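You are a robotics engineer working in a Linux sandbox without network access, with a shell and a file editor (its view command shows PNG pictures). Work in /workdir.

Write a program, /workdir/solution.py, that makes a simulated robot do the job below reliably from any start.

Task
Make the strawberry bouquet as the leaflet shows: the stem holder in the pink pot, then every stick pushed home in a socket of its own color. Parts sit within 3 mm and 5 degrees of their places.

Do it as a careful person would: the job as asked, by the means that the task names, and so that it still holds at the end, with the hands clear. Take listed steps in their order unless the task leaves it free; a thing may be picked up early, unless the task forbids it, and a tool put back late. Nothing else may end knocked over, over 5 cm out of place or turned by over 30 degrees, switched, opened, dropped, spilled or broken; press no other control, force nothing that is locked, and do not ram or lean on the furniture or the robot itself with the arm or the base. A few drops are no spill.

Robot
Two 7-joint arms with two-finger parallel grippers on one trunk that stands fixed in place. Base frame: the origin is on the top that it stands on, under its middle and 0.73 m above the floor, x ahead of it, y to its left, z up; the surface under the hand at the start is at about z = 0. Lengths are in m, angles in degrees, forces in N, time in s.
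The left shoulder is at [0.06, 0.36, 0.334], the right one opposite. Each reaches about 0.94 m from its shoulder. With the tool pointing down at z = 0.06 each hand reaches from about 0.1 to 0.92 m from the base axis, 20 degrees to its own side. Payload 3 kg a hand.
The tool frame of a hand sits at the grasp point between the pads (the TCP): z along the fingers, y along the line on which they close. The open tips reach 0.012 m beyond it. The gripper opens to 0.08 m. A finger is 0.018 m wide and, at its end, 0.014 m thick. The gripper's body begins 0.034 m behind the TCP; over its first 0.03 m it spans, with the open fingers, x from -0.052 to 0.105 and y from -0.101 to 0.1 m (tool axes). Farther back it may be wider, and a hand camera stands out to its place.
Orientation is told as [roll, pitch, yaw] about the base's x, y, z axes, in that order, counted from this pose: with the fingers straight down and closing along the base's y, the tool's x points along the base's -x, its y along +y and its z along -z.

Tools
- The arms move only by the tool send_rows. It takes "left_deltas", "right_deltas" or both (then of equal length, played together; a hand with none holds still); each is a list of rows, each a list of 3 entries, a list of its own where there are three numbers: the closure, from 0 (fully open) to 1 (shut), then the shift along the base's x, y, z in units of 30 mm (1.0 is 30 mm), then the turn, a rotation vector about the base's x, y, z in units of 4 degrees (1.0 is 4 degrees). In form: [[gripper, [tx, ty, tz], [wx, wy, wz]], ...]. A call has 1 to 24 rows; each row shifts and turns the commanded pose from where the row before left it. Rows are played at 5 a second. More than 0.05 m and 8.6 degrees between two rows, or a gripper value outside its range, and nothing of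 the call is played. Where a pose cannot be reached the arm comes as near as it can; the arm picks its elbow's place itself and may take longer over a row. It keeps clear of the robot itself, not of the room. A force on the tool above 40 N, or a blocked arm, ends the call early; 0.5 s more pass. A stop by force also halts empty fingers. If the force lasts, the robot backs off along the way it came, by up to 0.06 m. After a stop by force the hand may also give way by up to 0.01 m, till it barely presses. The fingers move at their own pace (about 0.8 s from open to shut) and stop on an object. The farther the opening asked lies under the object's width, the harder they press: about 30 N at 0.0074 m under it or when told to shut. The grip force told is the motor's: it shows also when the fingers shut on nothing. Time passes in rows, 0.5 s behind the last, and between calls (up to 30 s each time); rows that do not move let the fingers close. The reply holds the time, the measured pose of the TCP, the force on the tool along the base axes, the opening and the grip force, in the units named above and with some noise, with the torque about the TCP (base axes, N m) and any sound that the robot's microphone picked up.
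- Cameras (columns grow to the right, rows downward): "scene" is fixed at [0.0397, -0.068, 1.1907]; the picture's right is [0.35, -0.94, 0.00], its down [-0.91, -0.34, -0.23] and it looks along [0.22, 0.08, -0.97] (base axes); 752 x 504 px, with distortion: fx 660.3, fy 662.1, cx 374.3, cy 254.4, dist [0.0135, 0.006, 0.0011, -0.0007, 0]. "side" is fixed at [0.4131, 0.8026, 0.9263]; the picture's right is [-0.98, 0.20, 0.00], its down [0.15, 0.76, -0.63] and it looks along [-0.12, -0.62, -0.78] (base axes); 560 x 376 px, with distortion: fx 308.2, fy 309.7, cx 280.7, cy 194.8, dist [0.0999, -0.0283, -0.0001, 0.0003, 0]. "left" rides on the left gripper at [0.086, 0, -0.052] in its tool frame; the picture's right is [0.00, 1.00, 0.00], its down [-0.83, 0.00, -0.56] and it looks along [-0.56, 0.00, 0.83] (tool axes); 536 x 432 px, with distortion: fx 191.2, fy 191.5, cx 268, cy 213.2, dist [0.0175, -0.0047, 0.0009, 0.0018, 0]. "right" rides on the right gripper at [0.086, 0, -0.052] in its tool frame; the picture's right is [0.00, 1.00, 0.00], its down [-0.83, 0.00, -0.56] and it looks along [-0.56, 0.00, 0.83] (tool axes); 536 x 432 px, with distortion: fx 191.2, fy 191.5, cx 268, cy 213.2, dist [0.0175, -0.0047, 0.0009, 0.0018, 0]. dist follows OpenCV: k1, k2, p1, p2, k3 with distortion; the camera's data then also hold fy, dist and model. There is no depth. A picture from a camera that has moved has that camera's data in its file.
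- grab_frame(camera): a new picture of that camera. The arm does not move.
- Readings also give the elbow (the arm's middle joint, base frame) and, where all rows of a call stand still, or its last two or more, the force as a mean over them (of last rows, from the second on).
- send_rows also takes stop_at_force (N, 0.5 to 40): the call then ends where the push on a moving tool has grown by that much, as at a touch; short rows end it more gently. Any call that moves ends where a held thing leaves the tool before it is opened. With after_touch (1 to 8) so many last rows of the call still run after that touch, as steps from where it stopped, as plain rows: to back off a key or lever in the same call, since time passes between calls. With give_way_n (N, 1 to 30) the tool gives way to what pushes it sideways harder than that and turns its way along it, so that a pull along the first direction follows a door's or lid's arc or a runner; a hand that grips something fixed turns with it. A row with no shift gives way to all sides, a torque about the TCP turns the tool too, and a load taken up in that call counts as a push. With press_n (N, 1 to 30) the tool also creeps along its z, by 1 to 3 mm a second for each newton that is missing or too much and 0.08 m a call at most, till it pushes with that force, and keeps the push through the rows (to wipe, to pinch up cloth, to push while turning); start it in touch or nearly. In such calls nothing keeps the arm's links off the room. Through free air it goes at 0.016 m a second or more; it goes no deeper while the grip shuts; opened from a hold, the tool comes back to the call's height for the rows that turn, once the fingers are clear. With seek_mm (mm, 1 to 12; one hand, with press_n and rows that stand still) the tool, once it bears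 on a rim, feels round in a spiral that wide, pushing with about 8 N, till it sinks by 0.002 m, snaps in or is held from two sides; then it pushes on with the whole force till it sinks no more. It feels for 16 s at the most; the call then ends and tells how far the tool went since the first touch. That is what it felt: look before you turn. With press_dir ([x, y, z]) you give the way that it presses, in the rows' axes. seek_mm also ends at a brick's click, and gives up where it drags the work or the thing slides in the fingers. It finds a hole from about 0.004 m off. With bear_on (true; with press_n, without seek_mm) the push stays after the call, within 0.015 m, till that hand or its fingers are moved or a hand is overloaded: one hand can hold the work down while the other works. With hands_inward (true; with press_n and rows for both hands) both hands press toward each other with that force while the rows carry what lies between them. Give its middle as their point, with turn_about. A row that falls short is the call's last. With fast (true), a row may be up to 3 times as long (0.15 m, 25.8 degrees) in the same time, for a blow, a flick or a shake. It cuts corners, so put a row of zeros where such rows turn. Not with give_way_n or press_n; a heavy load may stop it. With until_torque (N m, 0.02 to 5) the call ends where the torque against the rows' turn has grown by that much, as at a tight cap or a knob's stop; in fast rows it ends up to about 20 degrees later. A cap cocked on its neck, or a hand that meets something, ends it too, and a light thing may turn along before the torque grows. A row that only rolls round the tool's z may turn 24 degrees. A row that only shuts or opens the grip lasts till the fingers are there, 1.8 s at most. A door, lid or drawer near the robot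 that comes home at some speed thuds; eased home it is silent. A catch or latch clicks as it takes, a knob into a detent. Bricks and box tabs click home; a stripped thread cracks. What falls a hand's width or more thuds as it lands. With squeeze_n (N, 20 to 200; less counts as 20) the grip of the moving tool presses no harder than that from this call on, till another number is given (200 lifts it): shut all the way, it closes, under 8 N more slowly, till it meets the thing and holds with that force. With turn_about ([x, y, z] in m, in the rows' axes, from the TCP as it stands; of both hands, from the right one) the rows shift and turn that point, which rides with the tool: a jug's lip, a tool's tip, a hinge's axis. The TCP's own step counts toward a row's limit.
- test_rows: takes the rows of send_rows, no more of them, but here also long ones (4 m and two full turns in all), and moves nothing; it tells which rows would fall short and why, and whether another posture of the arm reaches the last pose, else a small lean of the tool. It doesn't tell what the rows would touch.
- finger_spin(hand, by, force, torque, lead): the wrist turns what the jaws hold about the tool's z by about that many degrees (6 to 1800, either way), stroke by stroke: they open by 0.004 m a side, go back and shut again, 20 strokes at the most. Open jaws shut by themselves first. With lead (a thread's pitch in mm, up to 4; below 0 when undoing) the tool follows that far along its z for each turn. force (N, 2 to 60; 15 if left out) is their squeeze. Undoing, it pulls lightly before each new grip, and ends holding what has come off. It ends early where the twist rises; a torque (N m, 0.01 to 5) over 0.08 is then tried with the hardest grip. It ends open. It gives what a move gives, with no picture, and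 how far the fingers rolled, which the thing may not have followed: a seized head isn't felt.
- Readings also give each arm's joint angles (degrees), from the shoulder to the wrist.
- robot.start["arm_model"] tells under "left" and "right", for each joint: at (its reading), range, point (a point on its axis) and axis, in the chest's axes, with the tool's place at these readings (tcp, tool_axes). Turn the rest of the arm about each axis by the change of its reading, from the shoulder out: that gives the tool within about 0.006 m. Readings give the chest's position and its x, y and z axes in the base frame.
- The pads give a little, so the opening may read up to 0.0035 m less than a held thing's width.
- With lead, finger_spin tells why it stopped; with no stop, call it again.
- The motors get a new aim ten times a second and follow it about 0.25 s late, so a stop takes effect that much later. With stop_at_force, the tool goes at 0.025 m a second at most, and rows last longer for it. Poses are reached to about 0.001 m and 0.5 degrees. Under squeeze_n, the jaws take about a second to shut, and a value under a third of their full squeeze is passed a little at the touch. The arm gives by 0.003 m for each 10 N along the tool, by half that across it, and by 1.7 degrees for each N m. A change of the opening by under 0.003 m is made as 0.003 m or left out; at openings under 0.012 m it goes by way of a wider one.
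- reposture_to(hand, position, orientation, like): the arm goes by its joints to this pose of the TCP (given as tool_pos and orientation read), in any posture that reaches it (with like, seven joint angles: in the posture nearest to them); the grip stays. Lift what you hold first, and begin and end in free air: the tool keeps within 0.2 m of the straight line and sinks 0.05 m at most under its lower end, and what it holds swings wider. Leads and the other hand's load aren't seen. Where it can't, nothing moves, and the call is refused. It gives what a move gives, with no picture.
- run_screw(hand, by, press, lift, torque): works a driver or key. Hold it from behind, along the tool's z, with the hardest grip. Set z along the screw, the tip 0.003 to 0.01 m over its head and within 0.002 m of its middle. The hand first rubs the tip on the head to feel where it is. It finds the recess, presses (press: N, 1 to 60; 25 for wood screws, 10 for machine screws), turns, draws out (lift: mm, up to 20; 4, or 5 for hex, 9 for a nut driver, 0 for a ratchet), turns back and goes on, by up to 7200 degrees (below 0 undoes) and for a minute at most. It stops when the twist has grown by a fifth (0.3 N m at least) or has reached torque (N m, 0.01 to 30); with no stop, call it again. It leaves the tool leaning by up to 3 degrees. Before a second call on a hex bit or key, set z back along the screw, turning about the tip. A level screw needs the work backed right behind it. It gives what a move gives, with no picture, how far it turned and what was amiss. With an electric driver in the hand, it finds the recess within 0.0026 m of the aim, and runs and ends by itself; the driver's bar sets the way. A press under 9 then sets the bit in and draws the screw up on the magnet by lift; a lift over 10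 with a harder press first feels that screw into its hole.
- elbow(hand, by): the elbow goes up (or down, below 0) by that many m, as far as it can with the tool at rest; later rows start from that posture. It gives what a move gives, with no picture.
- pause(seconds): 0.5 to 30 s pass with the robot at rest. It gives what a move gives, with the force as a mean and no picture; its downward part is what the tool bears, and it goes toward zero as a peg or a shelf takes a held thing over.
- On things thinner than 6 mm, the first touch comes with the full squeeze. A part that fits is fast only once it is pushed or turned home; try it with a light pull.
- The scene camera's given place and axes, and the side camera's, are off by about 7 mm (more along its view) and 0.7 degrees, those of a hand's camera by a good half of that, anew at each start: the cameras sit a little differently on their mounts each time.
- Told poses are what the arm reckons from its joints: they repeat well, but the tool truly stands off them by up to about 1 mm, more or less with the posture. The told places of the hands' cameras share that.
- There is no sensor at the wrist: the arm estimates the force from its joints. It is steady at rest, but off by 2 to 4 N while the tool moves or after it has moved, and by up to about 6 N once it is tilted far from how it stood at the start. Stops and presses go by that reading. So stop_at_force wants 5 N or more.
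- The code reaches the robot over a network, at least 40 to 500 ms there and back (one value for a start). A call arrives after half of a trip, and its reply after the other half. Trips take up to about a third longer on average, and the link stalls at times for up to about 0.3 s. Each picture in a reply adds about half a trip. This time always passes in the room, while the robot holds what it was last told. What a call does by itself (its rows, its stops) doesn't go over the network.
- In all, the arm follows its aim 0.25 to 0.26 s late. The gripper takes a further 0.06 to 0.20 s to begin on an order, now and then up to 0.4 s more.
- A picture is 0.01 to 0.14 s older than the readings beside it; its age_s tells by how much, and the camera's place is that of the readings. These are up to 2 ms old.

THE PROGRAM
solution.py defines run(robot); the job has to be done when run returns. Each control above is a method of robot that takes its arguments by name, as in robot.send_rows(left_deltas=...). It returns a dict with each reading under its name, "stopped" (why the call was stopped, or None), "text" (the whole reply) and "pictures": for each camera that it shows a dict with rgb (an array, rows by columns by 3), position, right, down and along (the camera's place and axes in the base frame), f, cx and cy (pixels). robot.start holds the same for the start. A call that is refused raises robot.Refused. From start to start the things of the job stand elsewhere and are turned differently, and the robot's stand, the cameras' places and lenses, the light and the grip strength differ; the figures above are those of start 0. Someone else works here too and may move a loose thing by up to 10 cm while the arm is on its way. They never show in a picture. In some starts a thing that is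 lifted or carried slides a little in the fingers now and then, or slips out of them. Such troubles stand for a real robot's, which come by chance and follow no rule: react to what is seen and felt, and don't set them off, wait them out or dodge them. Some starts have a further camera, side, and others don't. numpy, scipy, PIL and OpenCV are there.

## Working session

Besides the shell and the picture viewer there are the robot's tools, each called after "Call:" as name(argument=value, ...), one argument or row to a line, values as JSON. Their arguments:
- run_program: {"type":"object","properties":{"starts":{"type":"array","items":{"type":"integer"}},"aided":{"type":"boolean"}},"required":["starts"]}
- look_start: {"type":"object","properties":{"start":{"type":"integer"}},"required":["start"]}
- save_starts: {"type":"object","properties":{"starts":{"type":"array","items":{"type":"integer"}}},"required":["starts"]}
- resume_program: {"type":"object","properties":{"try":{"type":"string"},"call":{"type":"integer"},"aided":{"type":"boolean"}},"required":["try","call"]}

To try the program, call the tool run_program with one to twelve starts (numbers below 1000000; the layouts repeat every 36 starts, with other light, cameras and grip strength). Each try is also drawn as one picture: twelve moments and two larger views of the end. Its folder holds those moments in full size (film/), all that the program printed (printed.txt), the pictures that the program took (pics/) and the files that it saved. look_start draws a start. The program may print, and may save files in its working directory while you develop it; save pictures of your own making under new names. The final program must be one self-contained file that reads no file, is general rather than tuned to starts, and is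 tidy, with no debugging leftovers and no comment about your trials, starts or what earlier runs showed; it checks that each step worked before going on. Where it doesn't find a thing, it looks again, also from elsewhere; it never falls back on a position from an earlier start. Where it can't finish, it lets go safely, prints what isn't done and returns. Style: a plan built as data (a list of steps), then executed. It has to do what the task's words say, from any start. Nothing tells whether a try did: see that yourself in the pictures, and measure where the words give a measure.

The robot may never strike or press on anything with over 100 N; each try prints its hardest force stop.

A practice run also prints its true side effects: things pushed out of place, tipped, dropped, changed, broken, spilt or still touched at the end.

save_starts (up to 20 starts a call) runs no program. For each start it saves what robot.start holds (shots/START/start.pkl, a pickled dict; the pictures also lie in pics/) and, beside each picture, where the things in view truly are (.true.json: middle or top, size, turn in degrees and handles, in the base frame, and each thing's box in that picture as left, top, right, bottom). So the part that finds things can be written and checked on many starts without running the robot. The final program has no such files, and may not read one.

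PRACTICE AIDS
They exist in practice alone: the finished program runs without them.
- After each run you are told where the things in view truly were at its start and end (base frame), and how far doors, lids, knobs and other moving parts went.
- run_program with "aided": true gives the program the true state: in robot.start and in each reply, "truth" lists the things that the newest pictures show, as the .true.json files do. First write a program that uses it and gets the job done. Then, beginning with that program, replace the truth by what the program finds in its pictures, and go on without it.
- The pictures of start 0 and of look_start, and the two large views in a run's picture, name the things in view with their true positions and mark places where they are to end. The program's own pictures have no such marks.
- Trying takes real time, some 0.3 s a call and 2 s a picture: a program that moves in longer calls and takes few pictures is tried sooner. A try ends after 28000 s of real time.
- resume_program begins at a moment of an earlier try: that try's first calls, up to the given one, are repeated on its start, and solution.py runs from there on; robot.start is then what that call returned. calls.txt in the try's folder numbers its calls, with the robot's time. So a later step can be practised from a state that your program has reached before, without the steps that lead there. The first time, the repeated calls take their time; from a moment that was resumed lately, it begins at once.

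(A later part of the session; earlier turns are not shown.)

```bash
cd /workdir; cat src/c_things.py; cat dev/hook.py
```

```text
# ---------------------------------------------------------------------------- the things

@dataclass(eq=False)
class Solid:
    """A convex part of one colour, given by points that span it."""
    points: np.ndarray
    colour: str


@dataclass(eq=False)
class Thing:
    """Something with a pose.  leeway says how far a fit may shift it and turn it about its hinge."""
    frame: np.ndarray
    leeway: np.ndarray
    solids: tuple = ()
    filling: np.ndarray = None
    kind = shaft = None
    hinge = pose()

    @property
    def position(self):
        return self.frame[:3, 3]

    @property
    def axis(self):
        return self.frame[:3, 2]

    def balls(self):
        return place_balls(self.frame, self.filling)

    def at(self, frame):
        twin = copy.copy(self)
        twin.frame = frame
        return twin

    def loosened(self, leeway):
        """A twin with this leeway along and about the base's axes."""
        twin = copy.copy(self)
        twin.hinge, twin.leeway = pose(axes=self.frame[:3, :3].T), leeway
        return twin


def leeway(shift_mm, turn_deg):
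    return np.concatenate([np.broadcast_to(shift_mm, 3) * MM, np.broadcast_to(turn_deg, 3) * DEG])


def rings(profile, count=24):
    """Points of a body of revolution, from its (radius, height) pairs."""
    around = heading(np.arange(count) * 2 * np.pi / count)
    return np.vstack([around * radius + EZ * height for radius, height in profile])


def ring_of_balls(radius, height, size):
    return balls(rings([(radius, height)], max(1, int(2 * np.pi * radius / (0.8 * size)))), size)


SLIDING = leeway([8, 8, 0.01], [0.01, 0.01, 6])
SHAFT_RADIUS = 2 * MM
SOCKET_DEPTH = 27 * MM
HOLDER_SEAT = 50 * MM
HOLDER_RADIUS, HOLDER_TOP = 54 * MM, 8 * MM
POT_RIM = (66.7 * MM, 76 * MM)
RACK_HEIGHT = 30 * MM
RACK_HOLES = ((2, 4), (3, 3))
RACK_PITCH, RACK_FLOOR = 60 * MM, 6 * MM
LEAFLET_WIDTH, LEAFLET_FOOT, LEAFLET_TOP = 0.422, np.array([0, 0, 0.0046]), np.array([0.1417, 0, 0.25])

BERRY = rings(np.array([(3.6, 27.7), (8.7, 23.5), (13.2, 15.6), (16.3, 7.3), (17.5, 0.5), (16.6, -7.4), (14.8, -10),
                        (7, -13.7)]) * MM)
BERRY_FILLING = np.array([[0, 0, 2, 17], [0, 0, 11, 14.3], [0, 0, 20, 9], [0, 0, -13, 10], [8, 0, -3, 9], [-8, 0, -3, 9],
                          [0, 8, -3, 9], [0, -8, -3, 9]]) * MM
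HEART = np.array([[side * x, y, z] for x, z in [(0, -16), (15.4, -0.3), (17.6, 5.5), (16.4, 10.3), (12.2, 13.7)]
                  for side in (-1, 1) for y in (-5.7, 5.7)]) * MM
HEART_FILLING = balls(np.array([[x, 0, z] for x, z in [(-11.5, 7), (-6, 7.5), (0, 5), (6, 7.5), (11.5, 7), (-10, 2),
                                                       (10, 2), (-5, -3), (5, -3), (0, -9)]]) * MM, 7 * MM)


@dataclass(eq=False)
class Kind:
    """A kind of stick, with the ring of sockets that takes it."""
    name: str
    count: int
    length: float  # from the middle of the head to the tip
    colour: str
    socket_colour: str
    ring: float  # radius on which the sockets' mouths lie
    height: float
    lean: float
    first_azimuth: float
    tube: float  # outer radius of a socket
    flat: bool = False

    @property
    def thickness(self):
        return 12 * MM if self.flat else 34 * MM

    def mouths(self):
        """Frames of the sockets' mouths on the holder: z points out of the socket, y away from the middle."""
        azimuths = self.first_azimuth + np.arange(self.count) * 2 * np.pi / self.count
        return pose(heading(azimuths) * self.ring + EZ * self.height,
                    spin(2, azimuths - np.pi / 2) @ spin(0, -self.lean))


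# In the order of the leaflet.
KINDS = (Kind("gold strawberry", 1, 114.2 * MM, "gold", "gold", 0, 55 * MM, 0, 0, 8.3 * MM),
         Kind("white strawberry", 4, 114 * MM, "white", "white", 25.8 * MM, 32.5 * MM, 16.7 * DEG, 45 * DEG, 6.1 * MM),
         Kind("chocolate heart", 4, 142 * MM, "red", "red", 36.4 * MM, 31.2 * MM, 22 * DEG, 0, 5 * MM, flat=True),
         Kind("pink strawberry", 8, 85.7 * MM, "pink", "rose", 50.5 * MM, 30.1 * MM, 32.3 * DEG, 22.5 * DEG, 5.5 * MM))
SOCKETS = [(kind, mouth) for kind in KINDS for mouth in kind.mouths()]


class Stick(Thing):
    """Its frame sits in the head, with z from the tip to the head and y square to a heart's faces."""

    def __init__(self, kind, frame, racked=False, socket=None):
        self.kind, self.racked, self.socket = kind, racked, socket
        self.head = HEART_FILLING if kind.flat else BERRY_FILLING
        self.stem = balls(np.outer(span(-18 * MM, -kind.length, 5 * MM), EZ), SHAFT_RADIUS + 0.5 * MM)
        roll = 20 if kind.flat else 0.01
        super().__init__(frame, leeway(0.7, [2, 2, roll]) if self.standing else leeway(6, [8, 8, roll]),
                         (Solid(HEART if kind.flat else BERRY, kind.colour),), np.vstack([self.head, self.stem]))
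        self.core = 0.7 * self.solids[0].points[np.linspace(0, len(self.solids[0].points) - 1, 20).astype(int)]
        self.shaft = ((20 if kind.flat else 25) * MM, kind.length - (SOCKET_DEPTH if self.standing else 0))
        if self.standing:
            self.hinge = pose(-EZ * kind.length)

    @property
    def standing(self):
        return self.racked or self.socket is not None

    @property
    def tip(self):
        return self.position - self.axis * self.kind.length


def make_holder(frame):
    solids = [Solid(rings([(HOLDER_RADIUS, 0), (HOLDER_RADIUS, HOLDER_TOP)], 48), "leaf")]
    filling = [ring_of_balls(radius * MM, 3.5 * MM, 6 * MM) for radius in (50, 38, 24, 10)]
    for kind, mouth in SOCKETS:
        length = (kind.height - HOLDER_TOP) / np.cos(kind.lean)
        solids.append(Solid(place(mouth, rings([(kind.tube, 0), (kind.tube, -length)], 16)), kind.socket_colour))
        filling.append(place_balls(mouth, balls(np.outer(span(-3 * MM, -length, 6 * MM), EZ), kind.tube + 0.3 * MM)))
    return Thing(frame, SLIDING, tuple(solids), np.vstack(filling))


def home_in(holder, socket):
    """The frame of a stick that is pushed home in the socket."""
    kind, mouth = SOCKETS[socket]
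    return holder.frame @ mouth @ pose(EZ * (kind.length - SOCKET_DEPTH))


def make_pot(frame):
    radius, height = POT_RIM
    filling = [ring_of_balls(radius - 4 * MM, height - 4 * MM, 5 * MM)]
    filling += [ring_of_balls(radius * wide - 12 * MM, height * high, 12 * MM)
                for wide, high in ((0.96, 0.7), (0.91, 0.45), (0.86, 0.18))]
    return Thing(frame, SLIDING, (Solid(rings([POT_RIM], 60), "pink"),), np.vstack(filling))


def make_block(frame, size):
    """A wooden rack or tray."""
    x, y = np.array(size) / 2
    edge, bulk = 4 * MM, 12 * MM
    outline = np.vstack([grid(span(edge - x, x - edge, edge * 1.5), [edge - y, y - edge], [RACK_HEIGHT - edge]),
                         grid([edge - x, x - edge], span(edge - y, y - edge, edge * 1.5), [RACK_HEIGHT - edge])])
    inside = grid(span(bulk - x, x - bulk, bulk * 1.2), span(bulk - y, y - bulk, bulk * 1.2), [RACK_HEIGHT - bulk])
    return Thing(frame, SLIDING, (Solid(grid([-x, x], [-y, y], [0, RACK_HEIGHT]), "wood"),),
                 np.vstack([balls(outline, edge + MM), balls(inside, bulk + MM)]))


def make_leaflet(frame):
    """Its frame sits in the middle of its foot, with x toward its back."""
    y, rise = LEAFLET_WIDTH / 2, LEAFLET_TOP - LEAFLET_FOOT
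    behind = unit(np.cross(EY, rise))

    def sheet(shares, widths, size):
        share, width = grid(shares, widths).T
        return balls(LEAFLET_FOOT + np.outer(share, rise) + np.outer(width, EY) + behind * size * 0.8, size)

    filling = [sheet(span(0.06, 0.94, 0.07), span(0.02 - y, y - 0.02, 0.02), 0.02),
               sheet([0, 1], span(-y, y, 0.01), 0.007), sheet(span(0, 1, 0.035), [-y, y], 0.007),
               balls(grid([LEAFLET_TOP[0]], span(0.03 - y, y - 0.03, 0.04), span(0.03, 0.18, 0.04)), 0.03)]
    corners = np.array([end + side * y * EY for end in (LEAFLET_FOOT, LEAFLET_TOP) for side in (-1, 1)])
    return Thing(frame, SLIDING, (Solid(corners, "white"),), np.vstack(filling))




# ======== development hook (not part of the final program)
import pickle as _pk, time as _tm, traceback as _tb
_run = run
_L = dict(calls=[], events=[], pics=0, truth=None, t=0)
def _say(*a): print('%d' % _L['t'], *a, flush=True)
def _r(v, n=1): return str((np.round(np.asarray(v, float), n) + 0).tolist()).replace(' ', '').replace('0.', '.' if n > 1 else '0.')
class _Rec:
    def __init__(s, robot): s._robot = robot; s.start = robot.start; s.Refused = robot.Refused
    def __getattr__(s, name):
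        def f(**kw):
            r = getattr(s._robot, name)(**kw)
            keep = {k: v for k, v in r.items() if k != 'pictures'}
            if name == 'grab_frame':
                _L['pics'] += 1; _L['truth'] = r.get('truth')
                keep['pictures'] = {c: {k: v for k, v in p.items() if k != 'rgb'} for c, p in r['pictures'].items()}
            _L['t'] = r.get('time_s', _L['t']); _L['calls'].append((name, kw, keep))
            return r
        return f
def _true(thing, frame=None):
    if not _L['truth']: return ''
    t = thing.at(thing.frame if frame is None else frame)
    if t.kind:
        c = [x for x in _L['truth'] if x['name'].startswith(t.kind.name)]
        if not c: return 'true ?'
        d = [t.tip + t.axis * x['size'][2] / 2 - x['centre'] for x in c]; i = int(np.argmin(norm(np.array(d))))
        return 'err %s tilt %.0f' % (_r(d[i] * 1e3), np.degrees(np.arccos(t.axis[2])) - c[i]['tilt']) if norm(d[i]) < .05 else 'true ?'
    c = [x for x in _L['truth'] if x['name'] == ('stem holder' if len(t.solids) > 1 else 'pink pot')]
    return 'err %s' % _r((t.position + t.axis * c[0]['size'][2] / 2 - c[0]['centre']) * 1e3) if c else 'true ?'
def _name(t): return t.kind.colour if t.kind else 'holder' if len(t.solids) > 1 else 'pot'
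def _thing(t): return dict(name=_name(t), frame=t.frame, hinge=t.hinge, leeway=t.leeway, racked=getattr(t, 'racked', 0), socket=getattr(t, 'socket', None))
def _view(v): return dict(pic=v.pic, told=v.told, cam=v.camera.frame, green=v.green, wobble=v.wobble.frame, open=cv2.imencode('.png', (v.open > .5).astype('u1'))[1])
def _wrap(cls, name):
    def deco(g):
        f = getattr(cls, name); setattr(cls, name, lambda self, *a, **k: g(f, self, *a, **k))
    return deco
@_wrap(Workplace, 'look')
def _(f, s, *a, **k):
    v = f(s, *a, **k); v.pic = _L['pics']; v.green = v.camera.green; return v
def _ev(t, v): return 'ev %.2f %s' % (evidence(t, v), _r([*support(t, [v], .5), coloured(t, v)] if t.kind else [], 2))
@_wrap(Workplace, 'call')
def _(f, s, c, **k):
    r = f(s, c, **k)
    if r and 'force' not in r: _say('   stop:', r[:150]); _L['events'].append(dict(what='stop', call=c, args=k, calls=len(_L['calls']), text=r))
    return r
@_wrap(Workplace, 'survey')
def _(f, s):
    n = _L['pics']; f(s); T = s.table
    _say('SURVEY pics %d-%d' % (n + 1, _L['pics']), 'sticks', len(T.sticks), 'loose', sum(not x.standing for x in T.sticks), 'planted', sum(x.socket is not None for x in T.sticks), 'seated', T.seated)
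    _L['events'].append(dict(what='survey', pics=(n + 1, _L['pics']), calls=len(_L['calls']), cams={h: (s.cameras[h].frame, s.cameras[h].green) for h in HANDS}, held=[h.held and _thing(h.held) for h in s.hands.values()], walls=(T.right, T.left, T.front), pot=T.pot.frame, holder=T.holder and T.holder.frame, racks=[r.frame for r in T.racks], leaflet=T.leaflet.frame, sticks=[(KINDS.index(x.kind), x.frame, x.racked, x.socket) for x in T.sticks]))
@_wrap(Workplace, 'spot')
def _(f, s, t, view, *g):
    b = t.at(g[0]) if g else t; r = f(s, t, view, *g); x = r or b; V = s.shown(t, view, x)
    _say('    see#%d' % view.pic, _name(t), '' if r else 'NOT SEEN', _ev(x, V), 'd', _r((x.position - b.position) * 1e3), '%.0fdeg' % (angle_between(x.axis, b.axis) / DEG), _true(x))
    _L['events'].append(dict(what='find', before=_thing(b), after=_thing(x), ok=bool(r), views=[_view(V)], truth=_L['truth'])); return r
@_wrap(Workplace, 'stands')
def _(f, s, t, view):
    b = t.at(t.frame); V = s.shown(t, view); r = f(s, t, view)
    _say('    stands#%d' % view.pic, r, _ev(t, V), 'lean %.1f' % (angle_between(t.axis, b.axis) / DEG), _true(t))
    _L['events'].append(dict(what='find', before=_thing(b), after=_thing(t), ok=bool(r), views=[_view(V)], truth=_L['truth'])); return r
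@_wrap(Workplace, 'refit_hold')
def _(f, s, h, view, re):
    b = h.held; tool = h.tool_of(view); t, V = f(s, h, view, re)
    _say('    hold#%d' % view.pic, 'was %.2f' % evidence(b, V), _ev(t, V), *(('at', _r(t.position * 1e3), 'tip', _r(t.tip * 1e3 if t.kind else t.axis * 57), _true(t, tool @ t.frame)) if len(re) > 3 else ()), *(('dtip', _r((t.tip - b.tip) * 1e3), 'TIP' if shows_tip(V, t) else '') if t.kind else ()))
    _L['events'].append(dict(what='hold', before=_thing(b), after=_thing(t), views=[_view(V)], tool=tool, truth=_L['truth'])); return t, V
@_wrap(Job, 'take_aim')
def _(f, s, w, holder, far):
    r = f(s, w, holder, far); m = r[0].frame @ SOCKETS[w.socket][1]; d = w.hand.load.tip - m[:3, 3]; x = unit(across(w.hand.tool[:3, 0], m[:3, 2]))
    if not far: _say('    off', _r(np.array([d @ x, d @ np.cross(m[:3, 2], x), d @ m[:3, 2]]) * 1e3), 'ang %.1f' % (angle_between(w.hand.load.axis, m[:3, 2]) / DEG))
    return r
@_wrap(Job, 'ease')
def _(f, s, h, goal, *a, **k):
    r = f(s, h, goal, *a, **k)
    if r: _say('    touch short %.1f' % (r * 1e3))
    return r
def _grasp(what, w, t): _say(what, w.hand.name, _name(t), _r(t.position, 3), 'set', _r(w.grasp.settings / GRASP_UNITS, 0).replace('.0', ''), 'cost %.1f' % w.cost, 'exit', w.exit and len(w.exit), 'call', len(_L['calls']))
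@_wrap(Job, 'pick')
def _(f, s, w):
    _grasp('  PICK', w, w.thing); return f(s, w)
@_wrap(Job, 'close_on')
def _(f, s, w, seen):
    if not w.exit: _grasp('  TAKE', w, w.thing)
    r = f(s, w, seen); _say('    shut %.1f of %.1f' % (w.hand.opening * 1e3, w.grasp.width * 1e3)); return r
@_wrap(Job, 'insert')
def _(f, s, w):
    _say('  INSERT', w.hand.name, w.socket, 'cost %.1f' % w.cost, 'call', len(_L['calls'])); return f(s, w)
@_wrap(Job, 'set_down')
def _(f, s, w, t):
    _say('  SET DOWN', _r(t[:3, 3], 3), 'call', len(_L['calls'])); return f(s, w, t)
@_wrap(Job, 'release')
def _(f, s, h, *a):
    if h.held: _L['events'].append(dict(what='release', hand=h.name, thing=_thing(h.load)))
    return f(s, h, *a)
def run(robot):
    import sys, io
    out, t0 = sys.stdout, _tm.process_time()
    sys.stdout = log = io.StringIO()
    try: _run(_Rec(robot))
    except Exception: print(_tb.format_exc())
    finally: sys.stdout = out
    text = log.getvalue(); open('log.txt', 'w').write(text)
    _pk.dump(dict(start={k: v for k, v in robot.start.items()}, **_L), open('rec.pkl', 'wb'))
    lines = text.splitlines()
    print('\n'.join(l[:110] for l in lines if l[:1].isalpha())[-600:]); print('t %.0f cpu %.0f calls %d pics %d' % (_L['t'], _tm.process_time() - t0, len(_L['calls']), _L['pics']))
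```

```bash
cd /workdir; cat runs/015_start3/log.txt | cut -c1-190 | head -120
```

```text
45 SURVEY pics 1-14 sticks 17 loose 5 planted 0 seated False
45   PICK left holder [.443,.135,.0] set [0,0,0,0,0,0,0] cost 0.4 exit 1 call 38
61     see#15 holder  ev 0.60 [] d [0.3,1.2,1.8] 0deg err [0.1,1.3,1.3]
65     shut 13.6 of 16.0
75     hold#16 was 0.27 ev 0.53 [] at [1.1,1.4,47.7] tip [-0.4,-0.3,-57.0] err [-1.6,0.8,1.4]
75     see#16 pot  ev 0.87 [] d [-0.6,0.7,-1.1] 0deg err [-1.4,1.1,-1.1]
75   SET DOWN [.283,-.02,.097] call 48
80     touch short 6.9
84     see#17 holder  ev 0.46 [] d [-0.4,2.3,5.1] 0deg err [-0.7,2.4,3.5]
84   PICK left gold [.319,-.296,.12] set [0,-10,225,0,4,0,8] cost 1.4 exit 1 call 53
89     see#18 gold  ev 0.48 [.48,.5,.83] d [0.3,0.5,-0.5] 0deg err [-1.4,0.1,-0.4] tilt -0
94     shut 31.6 of 35.0
101     hold#19 was 0.32 ev 0.51 [.55,.42,.89] at [1.4,0.3,4.2] tip [-10.7,2.4,117.8] err [0.1,1.2,-2.0] tilt -2 dtip [8.6,1.6,2.5] 
102     hold#20 was 0.27 ev 0.52 [.56,.44,.89] at [1.4,0.1,3.7] tip [-16.2,2.8,116.5] err [-1.8,2.6,-0.6] tilt -1 dtip [3.1,2.0,1.3] 
102     hold#21 was 0.29 ev 0.55 [.58,.5,.88] at [1.4,0.0,3.8] tip [-13.9,3.0,116.9] err [-1.2,2.1,-0.9] tilt -2 dtip [5.4,2.2,1.7] TIP
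102   INSERT left 0 cost 0.0 call 64
105     hold#22 was 0.54 ev 0.55 [.58,.51,.86] dtip [1.3,-0.8,0.3] 
105     see#22 holder  ev 0.58 [] d [-1.3,2.6,1.6] 0deg err [-1.1,2.0,1.1]
108     hold#23 was 0.54 ev 0.56 [.55,.59,.85] dtip [1.1,-0.5,0.3] 
108     see#23 holder  ev 0.61 [] d [0.1,0.0,2.2] 0deg err [-1.0,2.0,3.3]
108     off [0.0,0.2,2.1] ang 0.2
110     touch short 26.3
112     hold#24 was 0.41 ev 0.56 [.55,.57,.87] dtip [-0.1,-1.7,0.0] 
112     see#24 holder  ev 0.61 [] d [0.2,0.5,1.2] 0deg err [-0.9,2.5,4.4]
112     off [-0.5,-0.1,4.5] ang 0.2
114     touch short 25.0
116     hold#25 was 0.36 ev 0.60 [.6,.62,.85] dtip [1.2,-2.8,0.0] 
Another way is needed: the stick has slid in the fingers.
119     hold#26 was 0.36 ev 0.60 [.59,.62,.89] at [0.9,0.1,3.4] tip [-15.8,0.5,116.4] err [-2.1,0.4,-1.4] tilt -1 dtip [-1.9,-2.5,-0.5] TIP
119   INSERT left 0 cost 0.0 call 81
124     hold#27 was 0.61 ev 0.62 [.56,.73,.83] dtip [2.8,-0.1,0.5] 
124     see#27 holder  ev 0.56 [] d [-1.1,0.9,0.3] 0deg err [-0.8,0.3,-0.2]
126     hold#28 was 0.58 ev 0.62 [.55,.76,.82] dtip [2.6,-0.6,0.4] 
126     see#28 holder  ev 0.58 [] d [-0.5,0.2,0.5] 0deg err [-1.4,0.5,0.3]
126     off [-1.3,0.1,4.9] ang 0.1
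129     touch short 3.6
134     stands#29 True ev 0.47 [.6,.2,.85] lean 1.9 err [-2.4,1.0,0.2] tilt -0
134   PICK left white [.261,-.31,.12] set [0,0,60,0,4,0,8] cost 1.3 exit 1 call 91
140     see#30 white  ev 0.57 [.7,.31,.79] d [-0.5,0.9,1.3] 1deg err [-2.5,0.6,1.8] tilt -1
145     shut 32.6 of 35.0
152     hold#31 was 0.24 ev 0.70 [.67,.76,.71] at [0.0,1.2,3.7] tip [-1.1,0.5,117.7] err [-2.7,0.9,0.7] tilt -0 dtip [-0.7,2.2,1.0] TIP
152   INSERT left 2 cost 0.0 call 99
158     hold#32 was 0.44 ev 0.45 [.3,.76,.64] dtip [-0.4,-0.2,-0.2] 
158     see#32 holder  ev 0.62 [] d [-1.0,0.5,0.6] 0deg err [-0.8,0.9,0.1]
161     hold#33 was 0.39 ev 0.41 [.38,.47,.63] dtip [1.1,-0.3,-0.4] 
161     see#33 holder  ev 0.71 [] d [0.0,0.4,0.8] 0deg err [-0.8,1.2,0.9]
161     off [0.2,-1.2,3.9] ang 0.0
163     touch short 29.8
165     hold#34 was 0.31 ev 0.40 [.36,.47,.62] dtip [0.6,-1.1,-0.5] 
165     see#34 holder  ev 0.72 [] d [0.0,-0.1,0.6] 0deg err [-0.8,1.1,1.5]
165     off [-0.1,-0.8,4.3] ang 0.1
167     touch short 29.1
169     hold#35 was 0.31 ev 0.32 [.24,.48,.65] dtip [-1.1,-0.2,0.2] 
169     see#35 holder  ev 0.70 [] d [0.1,0.0,0.3] 0deg err [-0.7,1.1,1.8]
169     off [-0.4,0.4,4.2] ang 0.0
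177     stands#36 False ev 0.01 [.09,.21,.06] lean 4.1 true ?
Setback: the stick is not seen standing in its socket.
228 SURVEY pics 37-50 sticks 17 loose 6 planted 1 seated True
228   PICK left white [.277,-.369,.119] set [0,-10,240,0,4,0,8] cost 1.3 exit 1 call 163
245     see#51 white  ev 0.56 [.59,.5,.75] d [1.3,1.2,1.0] 0deg err [-0.5,1.5,0.9] tilt -0
250     shut 32.6 of 35.0
257     hold#52 was 0.09 ev 0.19 [.19,.18,.72] at [1.3,0.1,3.4] tip [-21.5,3.2,115.1] err [-2.5,1.9,0.3] tilt 1 dtip [-2.2,3.1,0.5] 
257     hold#53 was 0.08 ev 0.18 [.16,.22,.74] at [1.5,0.8,3.3] tip [-18.9,2.8,115.4] err [-1.7,1.4,-0.4] tilt -0 dtip [0.5,2.7,0.8] TIP
258     hold#54 was 0.08 ev 0.18 [.13,.27,.74] at [1.4,1.3,3.3] tip [-14.8,10.5,115.8] err [-0.8,-2.5,-0.2] tilt -1 dtip [4.6,10.4,1.2] 
Setback: the stick in the left hand cannot be made out.
264    stop: stopped (left hand): the held thing left the tool; the commanded pose is now the measured one
Setback: the left hand was held up: stopped (left hand): the held thing left the tool; the commanded pose is now the measured one.
320 SURVEY pics 55-68 sticks 16 loose 6 planted 1 seated True
329     hold#69 was 0.11 ev 0.11 [.12,.09,.5] at [0.4,-0.1,2.3] tip [-22.7,0.8,113.9] true ? dtip [-3.4,0.7,-0.7] TIP
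329     hold#70 was 0.10 ev 0.11 [.12,.08,.5] at [0.6,-0.3,2.4] tip [-19.9,-6.2,114.3] true ? dtip [-0.6,-6.3,-0.3] 
329     hold#71 was 0.10 ev 0.10 [.11,.09,.5] at [0.5,0.3,2.4] tip [-19.8,4.4,114.5] true ? dtip [-0.4,4.3,-0.1] 
Setback: the stick in the left hand cannot be made out.
378 SURVEY pics 72-85 sticks 16 loose 6 planted 1 seated True
378   PICK left white [.181,-.272,.016] set [85,90,225,0,2,0,9] cost 4.8 exit 1 call 268
392     see#86 white  ev 0.57 [.4,.9,.76] d [-0.9,0.5,-1.3] 0deg err [-2.0,0.8,0.2] tilt -0
397     shut 2.7 of 4.0
411     see#87 white  ev 0.43 [.45,.4,.83] d [0.7,-1.1,1.1] 1deg err [-0.1,-0.4,0.7] tilt 0
411   TAKE right white [.433,.1,.378] set [0,0,270,0,4,0,8] cost 0.8 exit None call 281
416     shut 32.5 of 35.0
426     hold#88 was 0.23 ev 0.47 [.29,.81,.86] at [0.9,0.8,3.3] tip [1.6,-0.4,117.3] err [-0.7,-0.4,0.1] tilt 0 dtip [0.8,-1.8,0.6] TIP
426   INSERT right 2 cost 0.1 call 289
429     hold#89 was 0.48 ev 0.57 [.45,.79,.65] dtip [-0.9,-0.6,0.3] 
429     see#89 holder  ev 0.65 [] d [-0.9,0.0,0.7] 0deg err [-1.7,0.1,0.2]
432     hold#90 was 0.48 ev 0.59 [.5,.78,.67] dtip [-0.5,-1.2,0.3] 
432     see#90 holder  ev 0.73 [] d [-0.2,0.5,1.2] 0deg err [-1.9,0.6,1.4]
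432     off [0.5,0.0,4.1] ang 0.3
435     touch short 3.7
440     stands#91 True ev 0.58 [.58,.58,.7] lean 2.5 err [-2.2,0.7,2.3] tilt -1
440   PICK left white [.283,-.174,.016] set [61,99,158,0,4,-1,9] cost 5.6 exit 1 call 298
453     see#92 white  ev 0.62 [.49,.88,.62] d [-0.3,0.8,-0.8] 0deg err [-1.7,1.4,0.5] tilt -0
455     see#93 white  ev 0.59 [.46,.85,.62] d [-0.2,0.2,0.5] 1deg err [-1.7,1.5,0.6] tilt -1
458     shut 2.8 of 4.0
474     see#94 white  ev 0.50 [.46,.56,.84] d [-1.4,-3.1,-0.1] 1deg err [-1.9,-3.2,-0.2] tilt -2
474   TAKE right white [.384,.083,.35] set [0,20,150,0,4,0,8] cost 0.7 exit None call 316
479     shut 32.5 of 35.0
488     hold#95 was 0.22 ev 0.56 [.46,.76,.84] at [0.9,-0.2,3.8] tip [43.3,-0.6,109.7] err [-1.3,-1.2,0.5] tilt -1 dtip [3.6,0.8,1.3] TIP
488   INSERT right 1 cost 0.1 call 323
492     hold#96 was 0.36 ev 0.38 [.37,.4,.69] dtip [0.3,-0.1,-0.3] 
492     see#96 holder  ev 0.53 [] d [-3.7,-0.9,3.3] 0deg err [-4.5,-0.8,2.8]
494     hold#97 was 0.33 ev 0.34 [.28,.45,.65] dtip [0.2,-0.3,-0.4] 
494     see#97 holder  ev 0.53 [] d [-1.2,0.1,-2.0] 0deg err [-5.7,-0.8,0.8]
494     off [0.5,0.4,7.3] ang 0.2
496     touch short 31.8
498     hold#98 was 0.35 ev 0.34 [.29,.43,.68] dtip [-0.5,-0.2,-0.1] 
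498     see#98 holder  ev 0.52 [] d [-1.0,0.0,-0.9] 0deg err [-6.7,-0.8,-0.1]
498     off [0.9,0.3,6.4] ang 0.3
500     touch short 32.9
502     hold#99 was 0.33 ev 0.33 [.29,.42,.64] dtip [-1.1,-0.2,0.3] 
502     see#99 holder  ev 0.54 [] d [0.0,0.1,-0.1] 0deg err [-6.7,-0.7,-0.2]
502     off [0.0,0.4,4.9] ang 0.3
510     stands#100 False ev 0.21 [.15,.35,.59] lean 4.3 true ?
Setback: the stick is not seen standing in its socket.
558 SURVEY pics 101-114 sticks 16 loose 5 planted 2 seated True
558   PICK right white [.418,-.074,.018] set [40,90,120,0,2,0,9] cost 3.8 exit 1 call 385
572     see#115 white  ev 0.59 [.44,.87,.67] d [-1.1,1.5,-0.7] 0deg err [-2.2,0.4,0.4] tilt -1
577     shut 2.7 of 4.0
590     see#116 white  ev 0.46 [.39,.6,.83] d [0.8,1.7,-0.1] 2deg err [-0.8,1.9,1.2] tilt 1
590   TAKE left white [.4,.007,.378] set [0,-10,120,0,4,0,8] cost 0.9 exit None call 398
595     shut 32.3 of 35.0
604     hold#117 was 0.10 ev 0.45 [.28,.8,.85] at [1.7,1.3,5.0] tip [-16.6,1.0,117.5] err [-0.7,0.8,1.6] tilt 1 dtip [0.2,1.5,2.3] TIP
```

```bash
cd /workdir; cat dev/rec.py dev/show.py; sed -n 120,200p runs/015_start3/log.txt | cut -c1-170
```

```text
exec(open('/workdir/dev/env.py').read())
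def rec(run): 
    d=glob.glob(f'/workdir/runs/{run}')[0]; R=pickle.load(open(d+'/rec.pkl','rb')); R['dir']=d; return R
KBY={k.colour:k for k in KINDS}
def pic(R,i):
    if 'P' not in R:
        R['P']=[None]+[next(iter(rep['pictures'].items())) for c,kw,rep in R['calls'] if c=='grab_frame']
        R['F']=[None]+[f for f in sorted(glob.glob(R['dir']+'/pics/*.png')) if not f.split('/')[-1].startswith('000')]
    p=dict(R['P'][i][1]); p['rgb']=cv2.imread(R['F'][i])[...,::-1].copy(); return p
def mkview(R,d):
    c=Camera(); c.frame=d['cam']; c.green=d['green']; p=pic(R,d['pic']); v=View(p,c); v.told=d['told']; v.open=cv2.imdecode(d['open'],0).astype('f4'); v.rgb=cv2.undistort(p['rgb'],v.lens,np.array(p['dist'])); v.pic=d['pic']; return v
def mkthing(d):
    t=make_holder(d['frame']) if d['name']=='holder' else make_pot(d['frame']) if d['name']=='pot' else Stick(KBY[d['name']],d['frame'],d['racked'],d['socket'])
    t.hinge=d['hinge']; t.leeway=d['leeway']; return t
def events(R,what,pics=None): return [e for e in R['events'] if e['what']==what and (pics is None or e['views'][-1]['pic'] in pics)]
def show(R,e,size=110,scale=3,gain=1.3,which='after'):
    v=mkview(R,e['views'][-1]); t=mkthing(e[which]); im=draw(v,[t],scale,gain=gain)
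    px=v.project(t.balls()[:,:3])[0].clip(0,[535,431]); c=((px.min(0)+px.max(0))/2).clip(size,[536-size,432-size]).astype(int)
    im=im[(c[1]-size)*scale:(c[1]+size)*scale,(c[0]-size)*scale:(c[0]+size)*scale].copy(); cv2.putText(im,'%s#%d'%(e['what'],v.pic),(4,16),0,.6,(0,255,255),2); return im
def table_of(e):
    T=Table(*e['walls']); T.pot=make_pot(e['pot']); T.holder=make_holder(e['holder']) if e['holder'] is not None else None; T.leaflet=make_leaflet(e['leaflet'])
    T.racks=[make_block(f,np.array(h)*RACK_PITCH) for f,h in zip(e['racks'],RACK_HOLES)]; T.sticks=[Stick(KINDS[i],f,r,s) for i,f,r,s in e['sticks']]; return T
def readings(R,n):
    return next(rep for c,kw,rep in R['calls'][:n][::-1] if c!='grab_frame')
exec(open('/workdir/dev/rec.py').read())
R=rec(sys.argv[1]); ims=[]
for a in sys.argv[2:]:
    ims+=[show(R,e,90) for e in events(R,'hold' if a[0]=='h' else 'find',[int(a[1:])])]
mont(ims,'/workdir/v/a.png',min(3,len(ims)))
604     hold#117 was 0.10 ev 0.45 [.28,.8,.85] at [1.7,1.3,5.0] tip [-16.6,1.0,117.5] err [-0.7,0.8,1.6] tilt 1 dtip [0.2,1.5,2.3] TIP
604   INSERT left 3 cost -0.0 call 405
610     hold#118 was 0.59 ev 0.72 [.7,.74,.83] dtip [-2.7,-0.3,0.1] 
610     see#118 holder  ev 0.52 [] d [-0.9,1.3,0.0] 0deg err [-2.3,1.3,-0.5]
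613     hold#119 was 0.59 ev 0.69 [.7,.68,.8] dtip [-3.3,0.0,0.0] 
613     see#119 holder  ev 0.46 [] d [0.4,0.5,1.1] 0deg err [-1.9,1.8,0.6]
613     off [-1.5,-0.5,4.0] ang 0.4
615     touch short 30.0
616     hold#120 was 0.49 ev 0.71 [.7,.74,.8] dtip [-1.9,-1.2,0.2] 
Another way is needed: the stick has slid in the fingers.
620     hold#121 was 0.30 ev 0.36 [.3,.48,.81] at [1.5,1.6,4.9] tip [-13.5,-0.2,117.9] err [-0.4,2.9,0.0] tilt -2 dtip [3.1,-1.2,0.4] 
620     hold#122 was 0.34 ev 0.40 [.32,.55,.81] at [1.4,1.7,4.9] tip [-19.2,0.2,117.1] err [-2.0,1.4,0.2] tilt 1 dtip [-2.7,-0.9,-0.5] TIP
620   INSERT left 3 cost 0.0 call 420
623     hold#123 was 0.62 ev 0.69 [.66,.75,.73] dtip [-1.0,-0.2,0.2] 
623     see#123 holder  ev 0.63 [] d [0.3,1.8,1.6] 0deg err [-1.1,1.9,1.1]
625     hold#124 was 0.63 ev 0.69 [.65,.77,.68] dtip [-1.0,-0.2,0.1] 
625     see#124 holder  ev 0.57 [] d [0.1,0.1,-0.1] 0deg err [-1.0,1.9,1.0]
625     off [0.6,-0.3,5.4] ang 0.2
627     touch short 29.7
629     hold#125 was 0.56 ev 0.71 [.67,.79,.68] dtip [-0.8,-0.8,0.1] 
629     see#125 holder  ev 0.55 [] d [0.1,-0.1,0.3] 0deg err [-0.9,1.8,1.3]
629     off [0.5,-0.9,5.7] ang 0.2
631     touch short 29.0
633     hold#126 was 0.43 ev 0.67 [.63,.75,.69] dtip [-2.3,-2.4,-0.4] 
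Another way is needed: the stick has slid in the fingers.
637     hold#127 was 0.31 ev 0.48 [.44,.55,.75] at [1.2,1.6,4.8] tip [-18.9,-2.3,116.9] err [-0.9,2.4,-0.2] tilt 1 dtip [0.4,-2.5,-0.1] TIP
637   INSERT left 4 cost 0.2 call 437
642     hold#128 was 0.52 ev 0.62 [.61,.64,.85] dtip [-0.9,0.2,0.3] 
642     see#128 holder  ev 0.62 [] d [0.3,0.8,0.8] 0deg err [-1.1,0.8,0.3]
644     hold#129 was 0.63 ev 0.63 [.67,.55,.85] dtip [16.1,-0.3,2.9] TIP
644     see#129 holder  ev 0.60 [] d [-0.5,-0.2,1.2] 0deg err [-1.7,0.6,1.6]
644     off [0.2,0.7,4.0] ang 0.1
647     touch short 3.8
652     stands#130 True ev 0.50 [.57,.38,.84] lean 2.5 err [-2.0,0.3,2.4] tilt -1
Setback: the next thing is out of reach.
704 SURVEY pics 131-144 sticks 17 loose 5 planted 3 seated True
704   PICK left white [.497,.719,.105] set [0,40,195,0,4,0,8] cost 1.0 exit 2 call 490
718     see#145 white NOT SEEN ev 0.08 [.05,.16,.56] d [0.0,0.0,0.0] 0deg true ?
Setback: a thing is not where it was seen.
772 SURVEY pics 146-159 sticks 16 loose 4 planted 3 seated True
Setback: the next thing is out of reach.
Not done: 2 of the sockets for a white strawberry are empty.
Not done: 4 of the sockets for a chocolate heart are empty.
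Not done: 8 of the sockets for a pink strawberry are empty.
```

```bash
cd /workdir; cat src/d_view.py
```

```text
# ---------------------------------------------------------------------------- pictures

# Colours as log-chroma (rose, blue) relative to the table's green, and their spreads.
COLOURS = {"table": (0, 0, 0.035, 0.07), "leaf": (-0.30, -0.35, 0.12, 0.14), "white": (0.18, 0.07, 0.04, 0.06),
           "gold": (0.15, -0.50, 0.055, 0.25), "wood": (0.30, -0.22, 0.04, 0.11), "pink": (0.42, 0.16, 0.07, 0.06),
           "rose": (0.74, 0.28, 0.14, 0.08), "red": (1.25, 0.03, 0.30, 0.14)}
SHADE = {name: index for index, name in enumerate(COLOURS)}
PALETTE = np.array(list(COLOURS.values()), np.float32)


def colour_shares(tones):
    """From (..., rose, blue, log brightness), the likelihood of each of the colours."""
    grain = (1.5 * np.exp(-tones[..., 2:])) ** 2
    misfit = sum((tones[..., i:i + 1] - PALETTE[:, i]) ** 2 / (PALETTE[:, i + 2] ** 2 + grain) for i in (0, 1))
    likely = 1 / (1 + misfit / 6) ** 4
    return likely / (likely.sum(-1, keepdims=True) + 0.01)


def sample(image, pixels):
    """The image between its pixels; zero outside."""
    flat = np.clip(pixels.reshape(-1, 2), -9, 9999).astype(np.float32)
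    rows = np.resize(flat, (len(flat) // 1024 + 1, 1024, 2)) if len(flat) else np.zeros((1, 1, 2), np.float32)
    values = cv2.remap(image, rows, None, cv2.INTER_LINEAR).reshape((-1,) + image.shape[2:])
    return values[:len(flat)].reshape(pixels.shape[:-1] + image.shape[2:])


def ridge(middle, one_side, other_side):
    """How much a spot looks like a pale thin line between its two neighbours."""
    one, two = middle - one_side, middle - other_side
    peak = np.where(one * two > 0, np.sign(one) * np.minimum(np.abs(one), np.abs(two)), 0)
    to_white = PALETTE[SHADE["white"], :2] - (one_side + other_side)[..., :2] / 2
    paler = (peak[..., :2] * to_white).sum(-1) / (norm(to_white) + 0.05)
    return np.maximum(np.maximum(peak[..., 2], 0.3 * peak[..., 2]) + 3 * paler, 0)


class Camera(Thing):
    """Its frame is the correction to its told place; it also remembers how it shows the table's green."""

    def __init__(self):
        super().__init__(pose(), leeway([3, 3, 6], 0.4))
        self.green = np.array([-0.13, -0.14], np.float32)

    def balance(self, tones):
        some = tones[::4, ::4].reshape(-1, 3)
        some = some[some[:, 2] > 3.8, :2]
        for _ in range(3):
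            near = some[(np.abs(some - self.green) < [0.07, 0.16]).all(1)]
            self.green = ((near.sum(0) + 300 * self.green) / (len(near) + 300)).astype(np.float32)
        tones[..., :2] -= self.green


def camera_frame(picture):
    axes = np.array([picture[key] for key in ("right", "down", "along")]).T
    return pose(picture["position"], Rotation.from_matrix(axes).as_matrix())


class View:
    """A picture, freed of distortion, and where it was taken from."""

    def __init__(self, picture, camera):
        self.camera, self.wobble = camera, Thing(pose(), leeway(0.6, 0.08))
        self.told = camera_frame(picture)
        self.bodies = np.zeros((0, 4))  # balls of the robot and of its load at that moment
        self.focus = np.array([picture["f"], picture.get("fy", picture["f"])])
        self.centre = np.array([picture["cx"], picture["cy"]])
        self.lens = np.array([[self.focus[0], 0, self.centre[0]], [0, self.focus[1], self.centre[1]], [0, 0, 1]])
        rgb = np.asarray(picture["rgb"], np.float32)
        maps = cv2.initUndistortRectifyMap(self.lens, np.array(picture.get("dist", np.zeros(5)), float), None,
                                           self.lens, rgb.shape[1::-1], cv2.CV_32FC1)
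        rgb = cv2.GaussianBlur(cv2.remap(rgb, *maps, cv2.INTER_CUBIC), (0, 0), 0.7)
        red, green, blue = np.moveaxis(np.log(np.maximum(rgb, 0) + 4), -1, 0)
        self.tones = np.dstack([red - green + (blue - green) / 3, blue - green, (red + green + blue) / 3])
        camera.balance(self.tones)
        self.open = cv2.erode(cv2.remap(np.ones(rgb.shape[:2], np.float32), *maps, cv2.INTER_NEAREST),
                              np.ones((5, 5)), borderValue=0)

    @property
    def frame(self):
        return self.told @ self.camera.frame @ self.wobble.frame

    @cached_property
    def shares(self):
        return colour_shares(self.tones)

    @cached_property
    def ridges(self):
        def moved(step):
            return cv2.warpAffine(self.tones, np.column_stack([np.eye(2), step]), self.open.shape[::-1])
        steps = [width * heading(angle)[:2] for width in (3, 6) for angle in np.arange(4) * np.pi / 4]
        strength = np.max([ridge(self.tones, moved(step), moved(-step)) for step in steps], 0)
        return cv2.GaussianBlur(cv2.dilate(np.minimum(strength / 0.25, 1).astype(np.float32), np.ones((2, 2))), (0, 0), 1)

    def project(self, points):
        """Pixels and depths of points; those behind the camera land far outside the picture."""
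        frame = self.frame
        local = (points - frame[:3, 3]) @ frame[:3, :3]
        depth = np.maximum(local[..., 2], 1e-4)
        return local[..., :2] / depth[..., None] * self.focus + self.centre, depth

    def paint(self, mask, points, grow=0):
        """Clears the mask where the convex body spanned by the points is seen."""
        pixels, depth = self.project(points)
        if (depth > 0.01).sum() > 2:
            hull = cv2.convexHull(np.round(pixels[depth > 0.01]).astype(np.int32))
            cv2.fillConvexPoly(mask, hull, 0)
            if grow:
                cv2.polylines(mask, [hull], True, 0, 2 * grow)

    def paint_balls(self, mask, some, grow=0.0):
        octagon = rings([(1, 0)], 8)
        for ball in some[self.project(some[:, :3])[1] > some[:, 3] + 0.01]:
            self.paint(mask, ball[:3] + octagon @ axes_from(ball[:3] - self.frame[:3, 3]).T * (ball[3] + grow) * 1.08)

    def hide_gripper(self, tool, opening):
        for points in both_fingers(FINGER_CORNERS, opening).reshape(-1, 8, 3):
            self.paint(self.open, place(tool, points), 4)
        self.open[int(self.project(place(tool, np.array([[21, 0, -34]]) * MM))[0][0, 1]) - 8:] = 0

    def relative_to(self, frame):
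        """The same picture, with its place told in another frame."""
        twin = copy.copy(self)
        twin.told = invert(frame) @ self.told
        return twin

    def clear_for(self, thing, others):
        """The same picture, less the parts where other balls come before the thing."""
        twin, own = copy.copy(self), thing.balls()
        (pixels, depth), (own_pixels, own_depth) = self.project(others[:, :3]), self.project(own[:, :3])
        apart = (norm(pixels[:, None] - own_pixels) / self.focus[0] - (others[:, 3] / depth)[:, None] - own[:, 3] / own_depth)
        before = ((apart < 0.04) & (depth[:, None] < own_depth)).any(1)
        twin.open = self.open.copy()
        twin.paint_balls(twin.open, others[before], 0.5 * MM)
        return twin


def fuse(views, points, look, masks=None, doubt=0.3):
    """The mean of look(view, pixels) over the views that show the points; near views count more."""
    total, count = 0, doubt
    for view, mask in zip(views, masks or [view.open for view in views]):
        pixels, _ = view.project(points)
        weight = sample(mask, pixels) / (1 + (norm(points - view.frame[:3, 3]) / 0.45) ** 4)
        values = look(view, pixels)
        weight = weight.reshape(weight.shape + (1,) * (values.ndim - weight.ndim))
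        total, count = total + weight * values, count + weight
    return total / count


# ---------------------------------------------------------------------------- fitting things to pictures

def outline(view, thing, solid, spacing=4.0):
    """Points on the solid's outline, in the thing's frame, and the outward normals in the picture."""
    pixels, depth = view.project(place(thing.frame, solid.points))
    if depth.min() < 0.02 or (pixels.min(0) > view.open.shape[::-1]).any() or (pixels.max(0) < 0).any():
        return np.zeros((0, 3)), np.zeros((0, 2))
    hull = cv2.convexHull(pixels.astype(np.float32), returnPoints=False)[:, 0]
    after = np.roll(hull, -1)
    sides = pixels[after] - pixels[hull]
    ends = np.cumsum(norm(sides))
    count = int(np.clip(ends[-1] / spacing, 8, 80))
    along = (np.arange(count) + 0.5) * ends[-1] / count
    side = np.searchsorted(ends, along)
    share = (1 - (ends[side] - along) / norm(sides)[side])[:, None]
    share = share / depth[after[side], None] / (share / depth[after[side], None] + (1 - share) / depth[hull[side], None])
    points = solid.points[hull[side]] * (1 - share) + solid.points[after[side]] * share
    return points, unit(sides[side])[:, ::-1] * [1, -1]


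def best_offsets(strength, steps, reach):
    """Where each row of responses peaks, and how much it is to be trusted."""
    peak = np.argmax(strength * np.exp(-0.5 * (steps / reach) ** 2), 1)
    near = np.abs(steps - steps[peak, None]) < 2.1
    top = (strength * near).max(1, keepdims=True)
    weights = np.maximum(strength - 0.4 * top, 0) * near + 1e-9
    return (weights * steps).sum(1) / weights.sum(1), top[:, 0] ** 2 / (top[:, 0] ** 2 + 0.1 ** 2)


def find_edges(view, pixels, normals, shades, reach):
    """Looks along the normals for the place where the colour ends."""
    steps = np.arange(-int(1.5 * reach) - 4, int(1.5 * reach) + 5.0)
    spots = pixels[:, None] + normals[:, None] * steps[:, None]
    tones = sample(view.tones, spots)
    inside = np.take_along_axis(colour_shares(tones), shades[:, None, None], 2)[..., 0]
    change = norm((tones[:, 4:-2] - tones[:, 2:-4]) * [2.5, 1.5, 0.7])
    ends = np.maximum(inside[:, :-6] + inside[:, 1:-5] - inside[:, 5:-1] - inside[:, 6:], 0) / 2
    shown = sample(view.open, spots)
    return best_offsets(change * ends * shown[:, :-6] * shown[:, 6:], steps[3:-3], reach)


def shaft_strength(view, spots, sideways):
    return ridge(*sample(view.tones, np.array([spots, spots + sideways, spots - sideways]))) * sample(view.open, spots)


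@dataclass
class Sightings:
    """Points of a thing, and how far off along their normals a picture shows them."""
    points: np.ndarray
    normals: np.ndarray
    offsets: np.ndarray
    trust: np.ndarray
    weight: float = 1.0
    swell: float = 1e-3  # how far all the offsets may be off together


def sight_outlines(view, thing, reach):
    outlines = [outline(view, thing, solid) for solid in thing.solids]
    points, normals = (np.vstack(part) for part in zip(*outlines))
    shades = np.repeat([SHADE[solid.colour] for solid in thing.solids], [len(part) for part, _ in outlines])
    pixels, _ = view.project(place(thing.frame, points))
    per_mm = MM * view.focus[0] / norm(thing.position - view.frame[:3, 3])
    return Sightings(points, normals, *find_edges(view, pixels, normals, shades, reach),
                     min(1, per_mm ** -2), 0.2 + 0.3 * per_mm)


def sight_shaft(view, stick, reach):
    """Sightings of the shaft's middle line and, where it ends before green, of its tip."""
    points = np.outer(-span(*stick.shaft, 4 * MM), EZ)
    pixels, depth = view.project(place(stick.frame, points))
    length = norm(pixels[-1] - pixels[0])
    if depth.min() < 0.02 or length < 10:
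        return []
    along = (pixels[-1] - pixels[0]) / length
    normal = along[::-1] * [1, -1]
    sideways = (1.2 * SHAFT_RADIUS * view.focus[0] / depth + 2)[:, None, None] * normal
    steps = np.arange(-int(1.5 * reach) - 1, int(1.5 * reach) + 1.1, 0.5)
    offsets, trust = best_offsets(shaft_strength(view, pixels[:, None] + normal * steps[:, None], sideways), steps, reach)
    found = [Sightings(points[:-1], np.tile(normal, (len(points) - 1, 1)), offsets[:-1], trust[:-1],
                       min(3, 1.5 * length / len(points)))]
    if not stick.standing:
        steps = np.arange(-int(3 * reach) - 5, int(3 * reach) + 6.0)
        spots = pixels[-1] + along * steps[:, None] + normal * np.median(offsets[-5:-1])
        line = shaft_strength(view, spots, sideways[-1])
        drop = np.maximum(line[2:-4] - line[4:-2], 0) * np.maximum(1 - 2 * line[6:] / (line[:-6] + 1e-6), 0)
        around = np.array([spots[6:], spots[3:-3] + sideways[-1], spots[3:-3] - sideways[-1]])
        drop *= (colour_shares(sample(view.tones, around))[..., :2].sum(-1) * sample(view.open, around)).min(0)
        found.append(Sightings(points[-1:], along[None], *best_offsets(1.5 * drop[None], steps[3:-3], 2 * reach), 5))
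    return found


def sight(view, thing, reach):
    return [sight_outlines(view, thing, reach)] + (sight_shaft(view, thing, reach) if thing.shaft else [])


def support(thing, views, unseen=0.0):
    """The shares of its outline, and of its shaft, that the pictures bear out; unseen where they show too little."""
    found, expected = np.full(2, 4.0 * unseen), np.full(2, 4.0)
    for view in views:
        for part, seen in enumerate(sight(view, thing, 2)[:2]):
            expected[part] += sample(view.open, view.project(place(thing.frame, seen.points))[0]).sum()
            found[part] += seen.trust @ np.exp(-(seen.offsets / (1.2 + seen.swell, 0.8)[part]) ** 2)
    return found / expected


def coloured(stick, view):
    """The share of its head that shows in its colour; a half where the picture shows too little."""
    pixels, _ = view.project(place(stick.frame, stick.core))
    shown = sample(view.open, pixels)
    return (colour_shares(sample(view.tones, pixels))[:, SHADE[stick.kind.colour]] @ shown + 1) / (shown.sum() + 2)


def evidence(thing, view):
    """From 0 to 1, how well the picture bears out the thing's pose, as far as it shows the place."""
    outline_share, shaft_share = support(thing, [view], unseen=0.5)
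    return (2 * outline_share + shaft_share) / 3 * min(1, 2 * coloured(thing, view)) if thing.kind else outline_share


def shows_tip(view, stick):
    return any(tip.trust[0] > 0.4 and abs(tip.offsets[0]) < 1 for tip in sight_shaft(view, stick, 2)[1:])


def nearest_views(views, point, count=9):
    return sorted(views, key=lambda view: norm(view.frame[:3, 3] - point))[:count]


def slopes_of(view, thing, seen):
    """How the sighted points move along their normals with a twist of the thing and of the camera."""
    in_camera = invert(view.frame) @ thing.frame
    local = place(in_camera, seen.points)
    pull = seen.normals * view.focus / local[:, 2:]
    pull = np.column_stack([pull, -(pull * local[:, :2]).sum(1) / local[:, 2]])
    own, lens = pull @ (in_camera @ thing.hinge)[:3, :3], -np.hstack([pull, np.cross(local, pull)])
    levers = place(invert(thing.hinge), seen.points)
    return {thing: np.hstack([own, np.cross(levers, own)]), view.camera: lens, view.wobble: lens}


def fit(things, views, reaches=(5, 3, 2, 1.5), loose=None, freedom=1.0):
    """Moves the loose ones among things, cameras and wobbles until the outlines match the pictures."""
    loose = list(things) if loose is None else loose
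    first = [item.frame for item in loose]
    block = {item: np.arange(6) + 6 * i for i, item in enumerate(loose)}
    stiffness = np.concatenate([item.leeway * freedom for item in loose]) ** -2.0
    twists = np.zeros(len(stiffness))
    for reach in reaches:
        terms = []
        for view, thing in itertools.product(views, things):
            for seen in sight(view, thing, reach):
                if seen.trust.sum() > 0.1:
                    slopes = {item: slope for item, slope in slopes_of(view, thing, seen).items() if item in block}
                    terms.append((np.concatenate([block[item] for item in slopes]), np.hstack(list(slopes.values())),
                                  seen.offsets, seen.trust * seen.weight, seen.swell))
        step = np.zeros(len(twists))
        for scale in (reach, reach / 2, reach / 3):
            matrix, vector = np.diag(stiffness), -stiffness * twists
            for columns, slope, offsets, trust, swell in terms:
                weight = trust / (1 + ((offsets - slope @ step[columns]) / max(scale, 0.6)) ** 2)
                weighted = (slope - weight @ slope / (weight.sum() + swell ** -2)).T * weight
                matrix[np.ix_(columns, columns)] += weighted @ slope
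                vector[columns] += weighted @ offsets
            step = np.linalg.solve(matrix, vector)
        twists += step
        for item, frame in zip(loose, first):
            item.frame = twisted(frame @ item.hinge, twists[block[item]]) @ invert(item.hinge)
```

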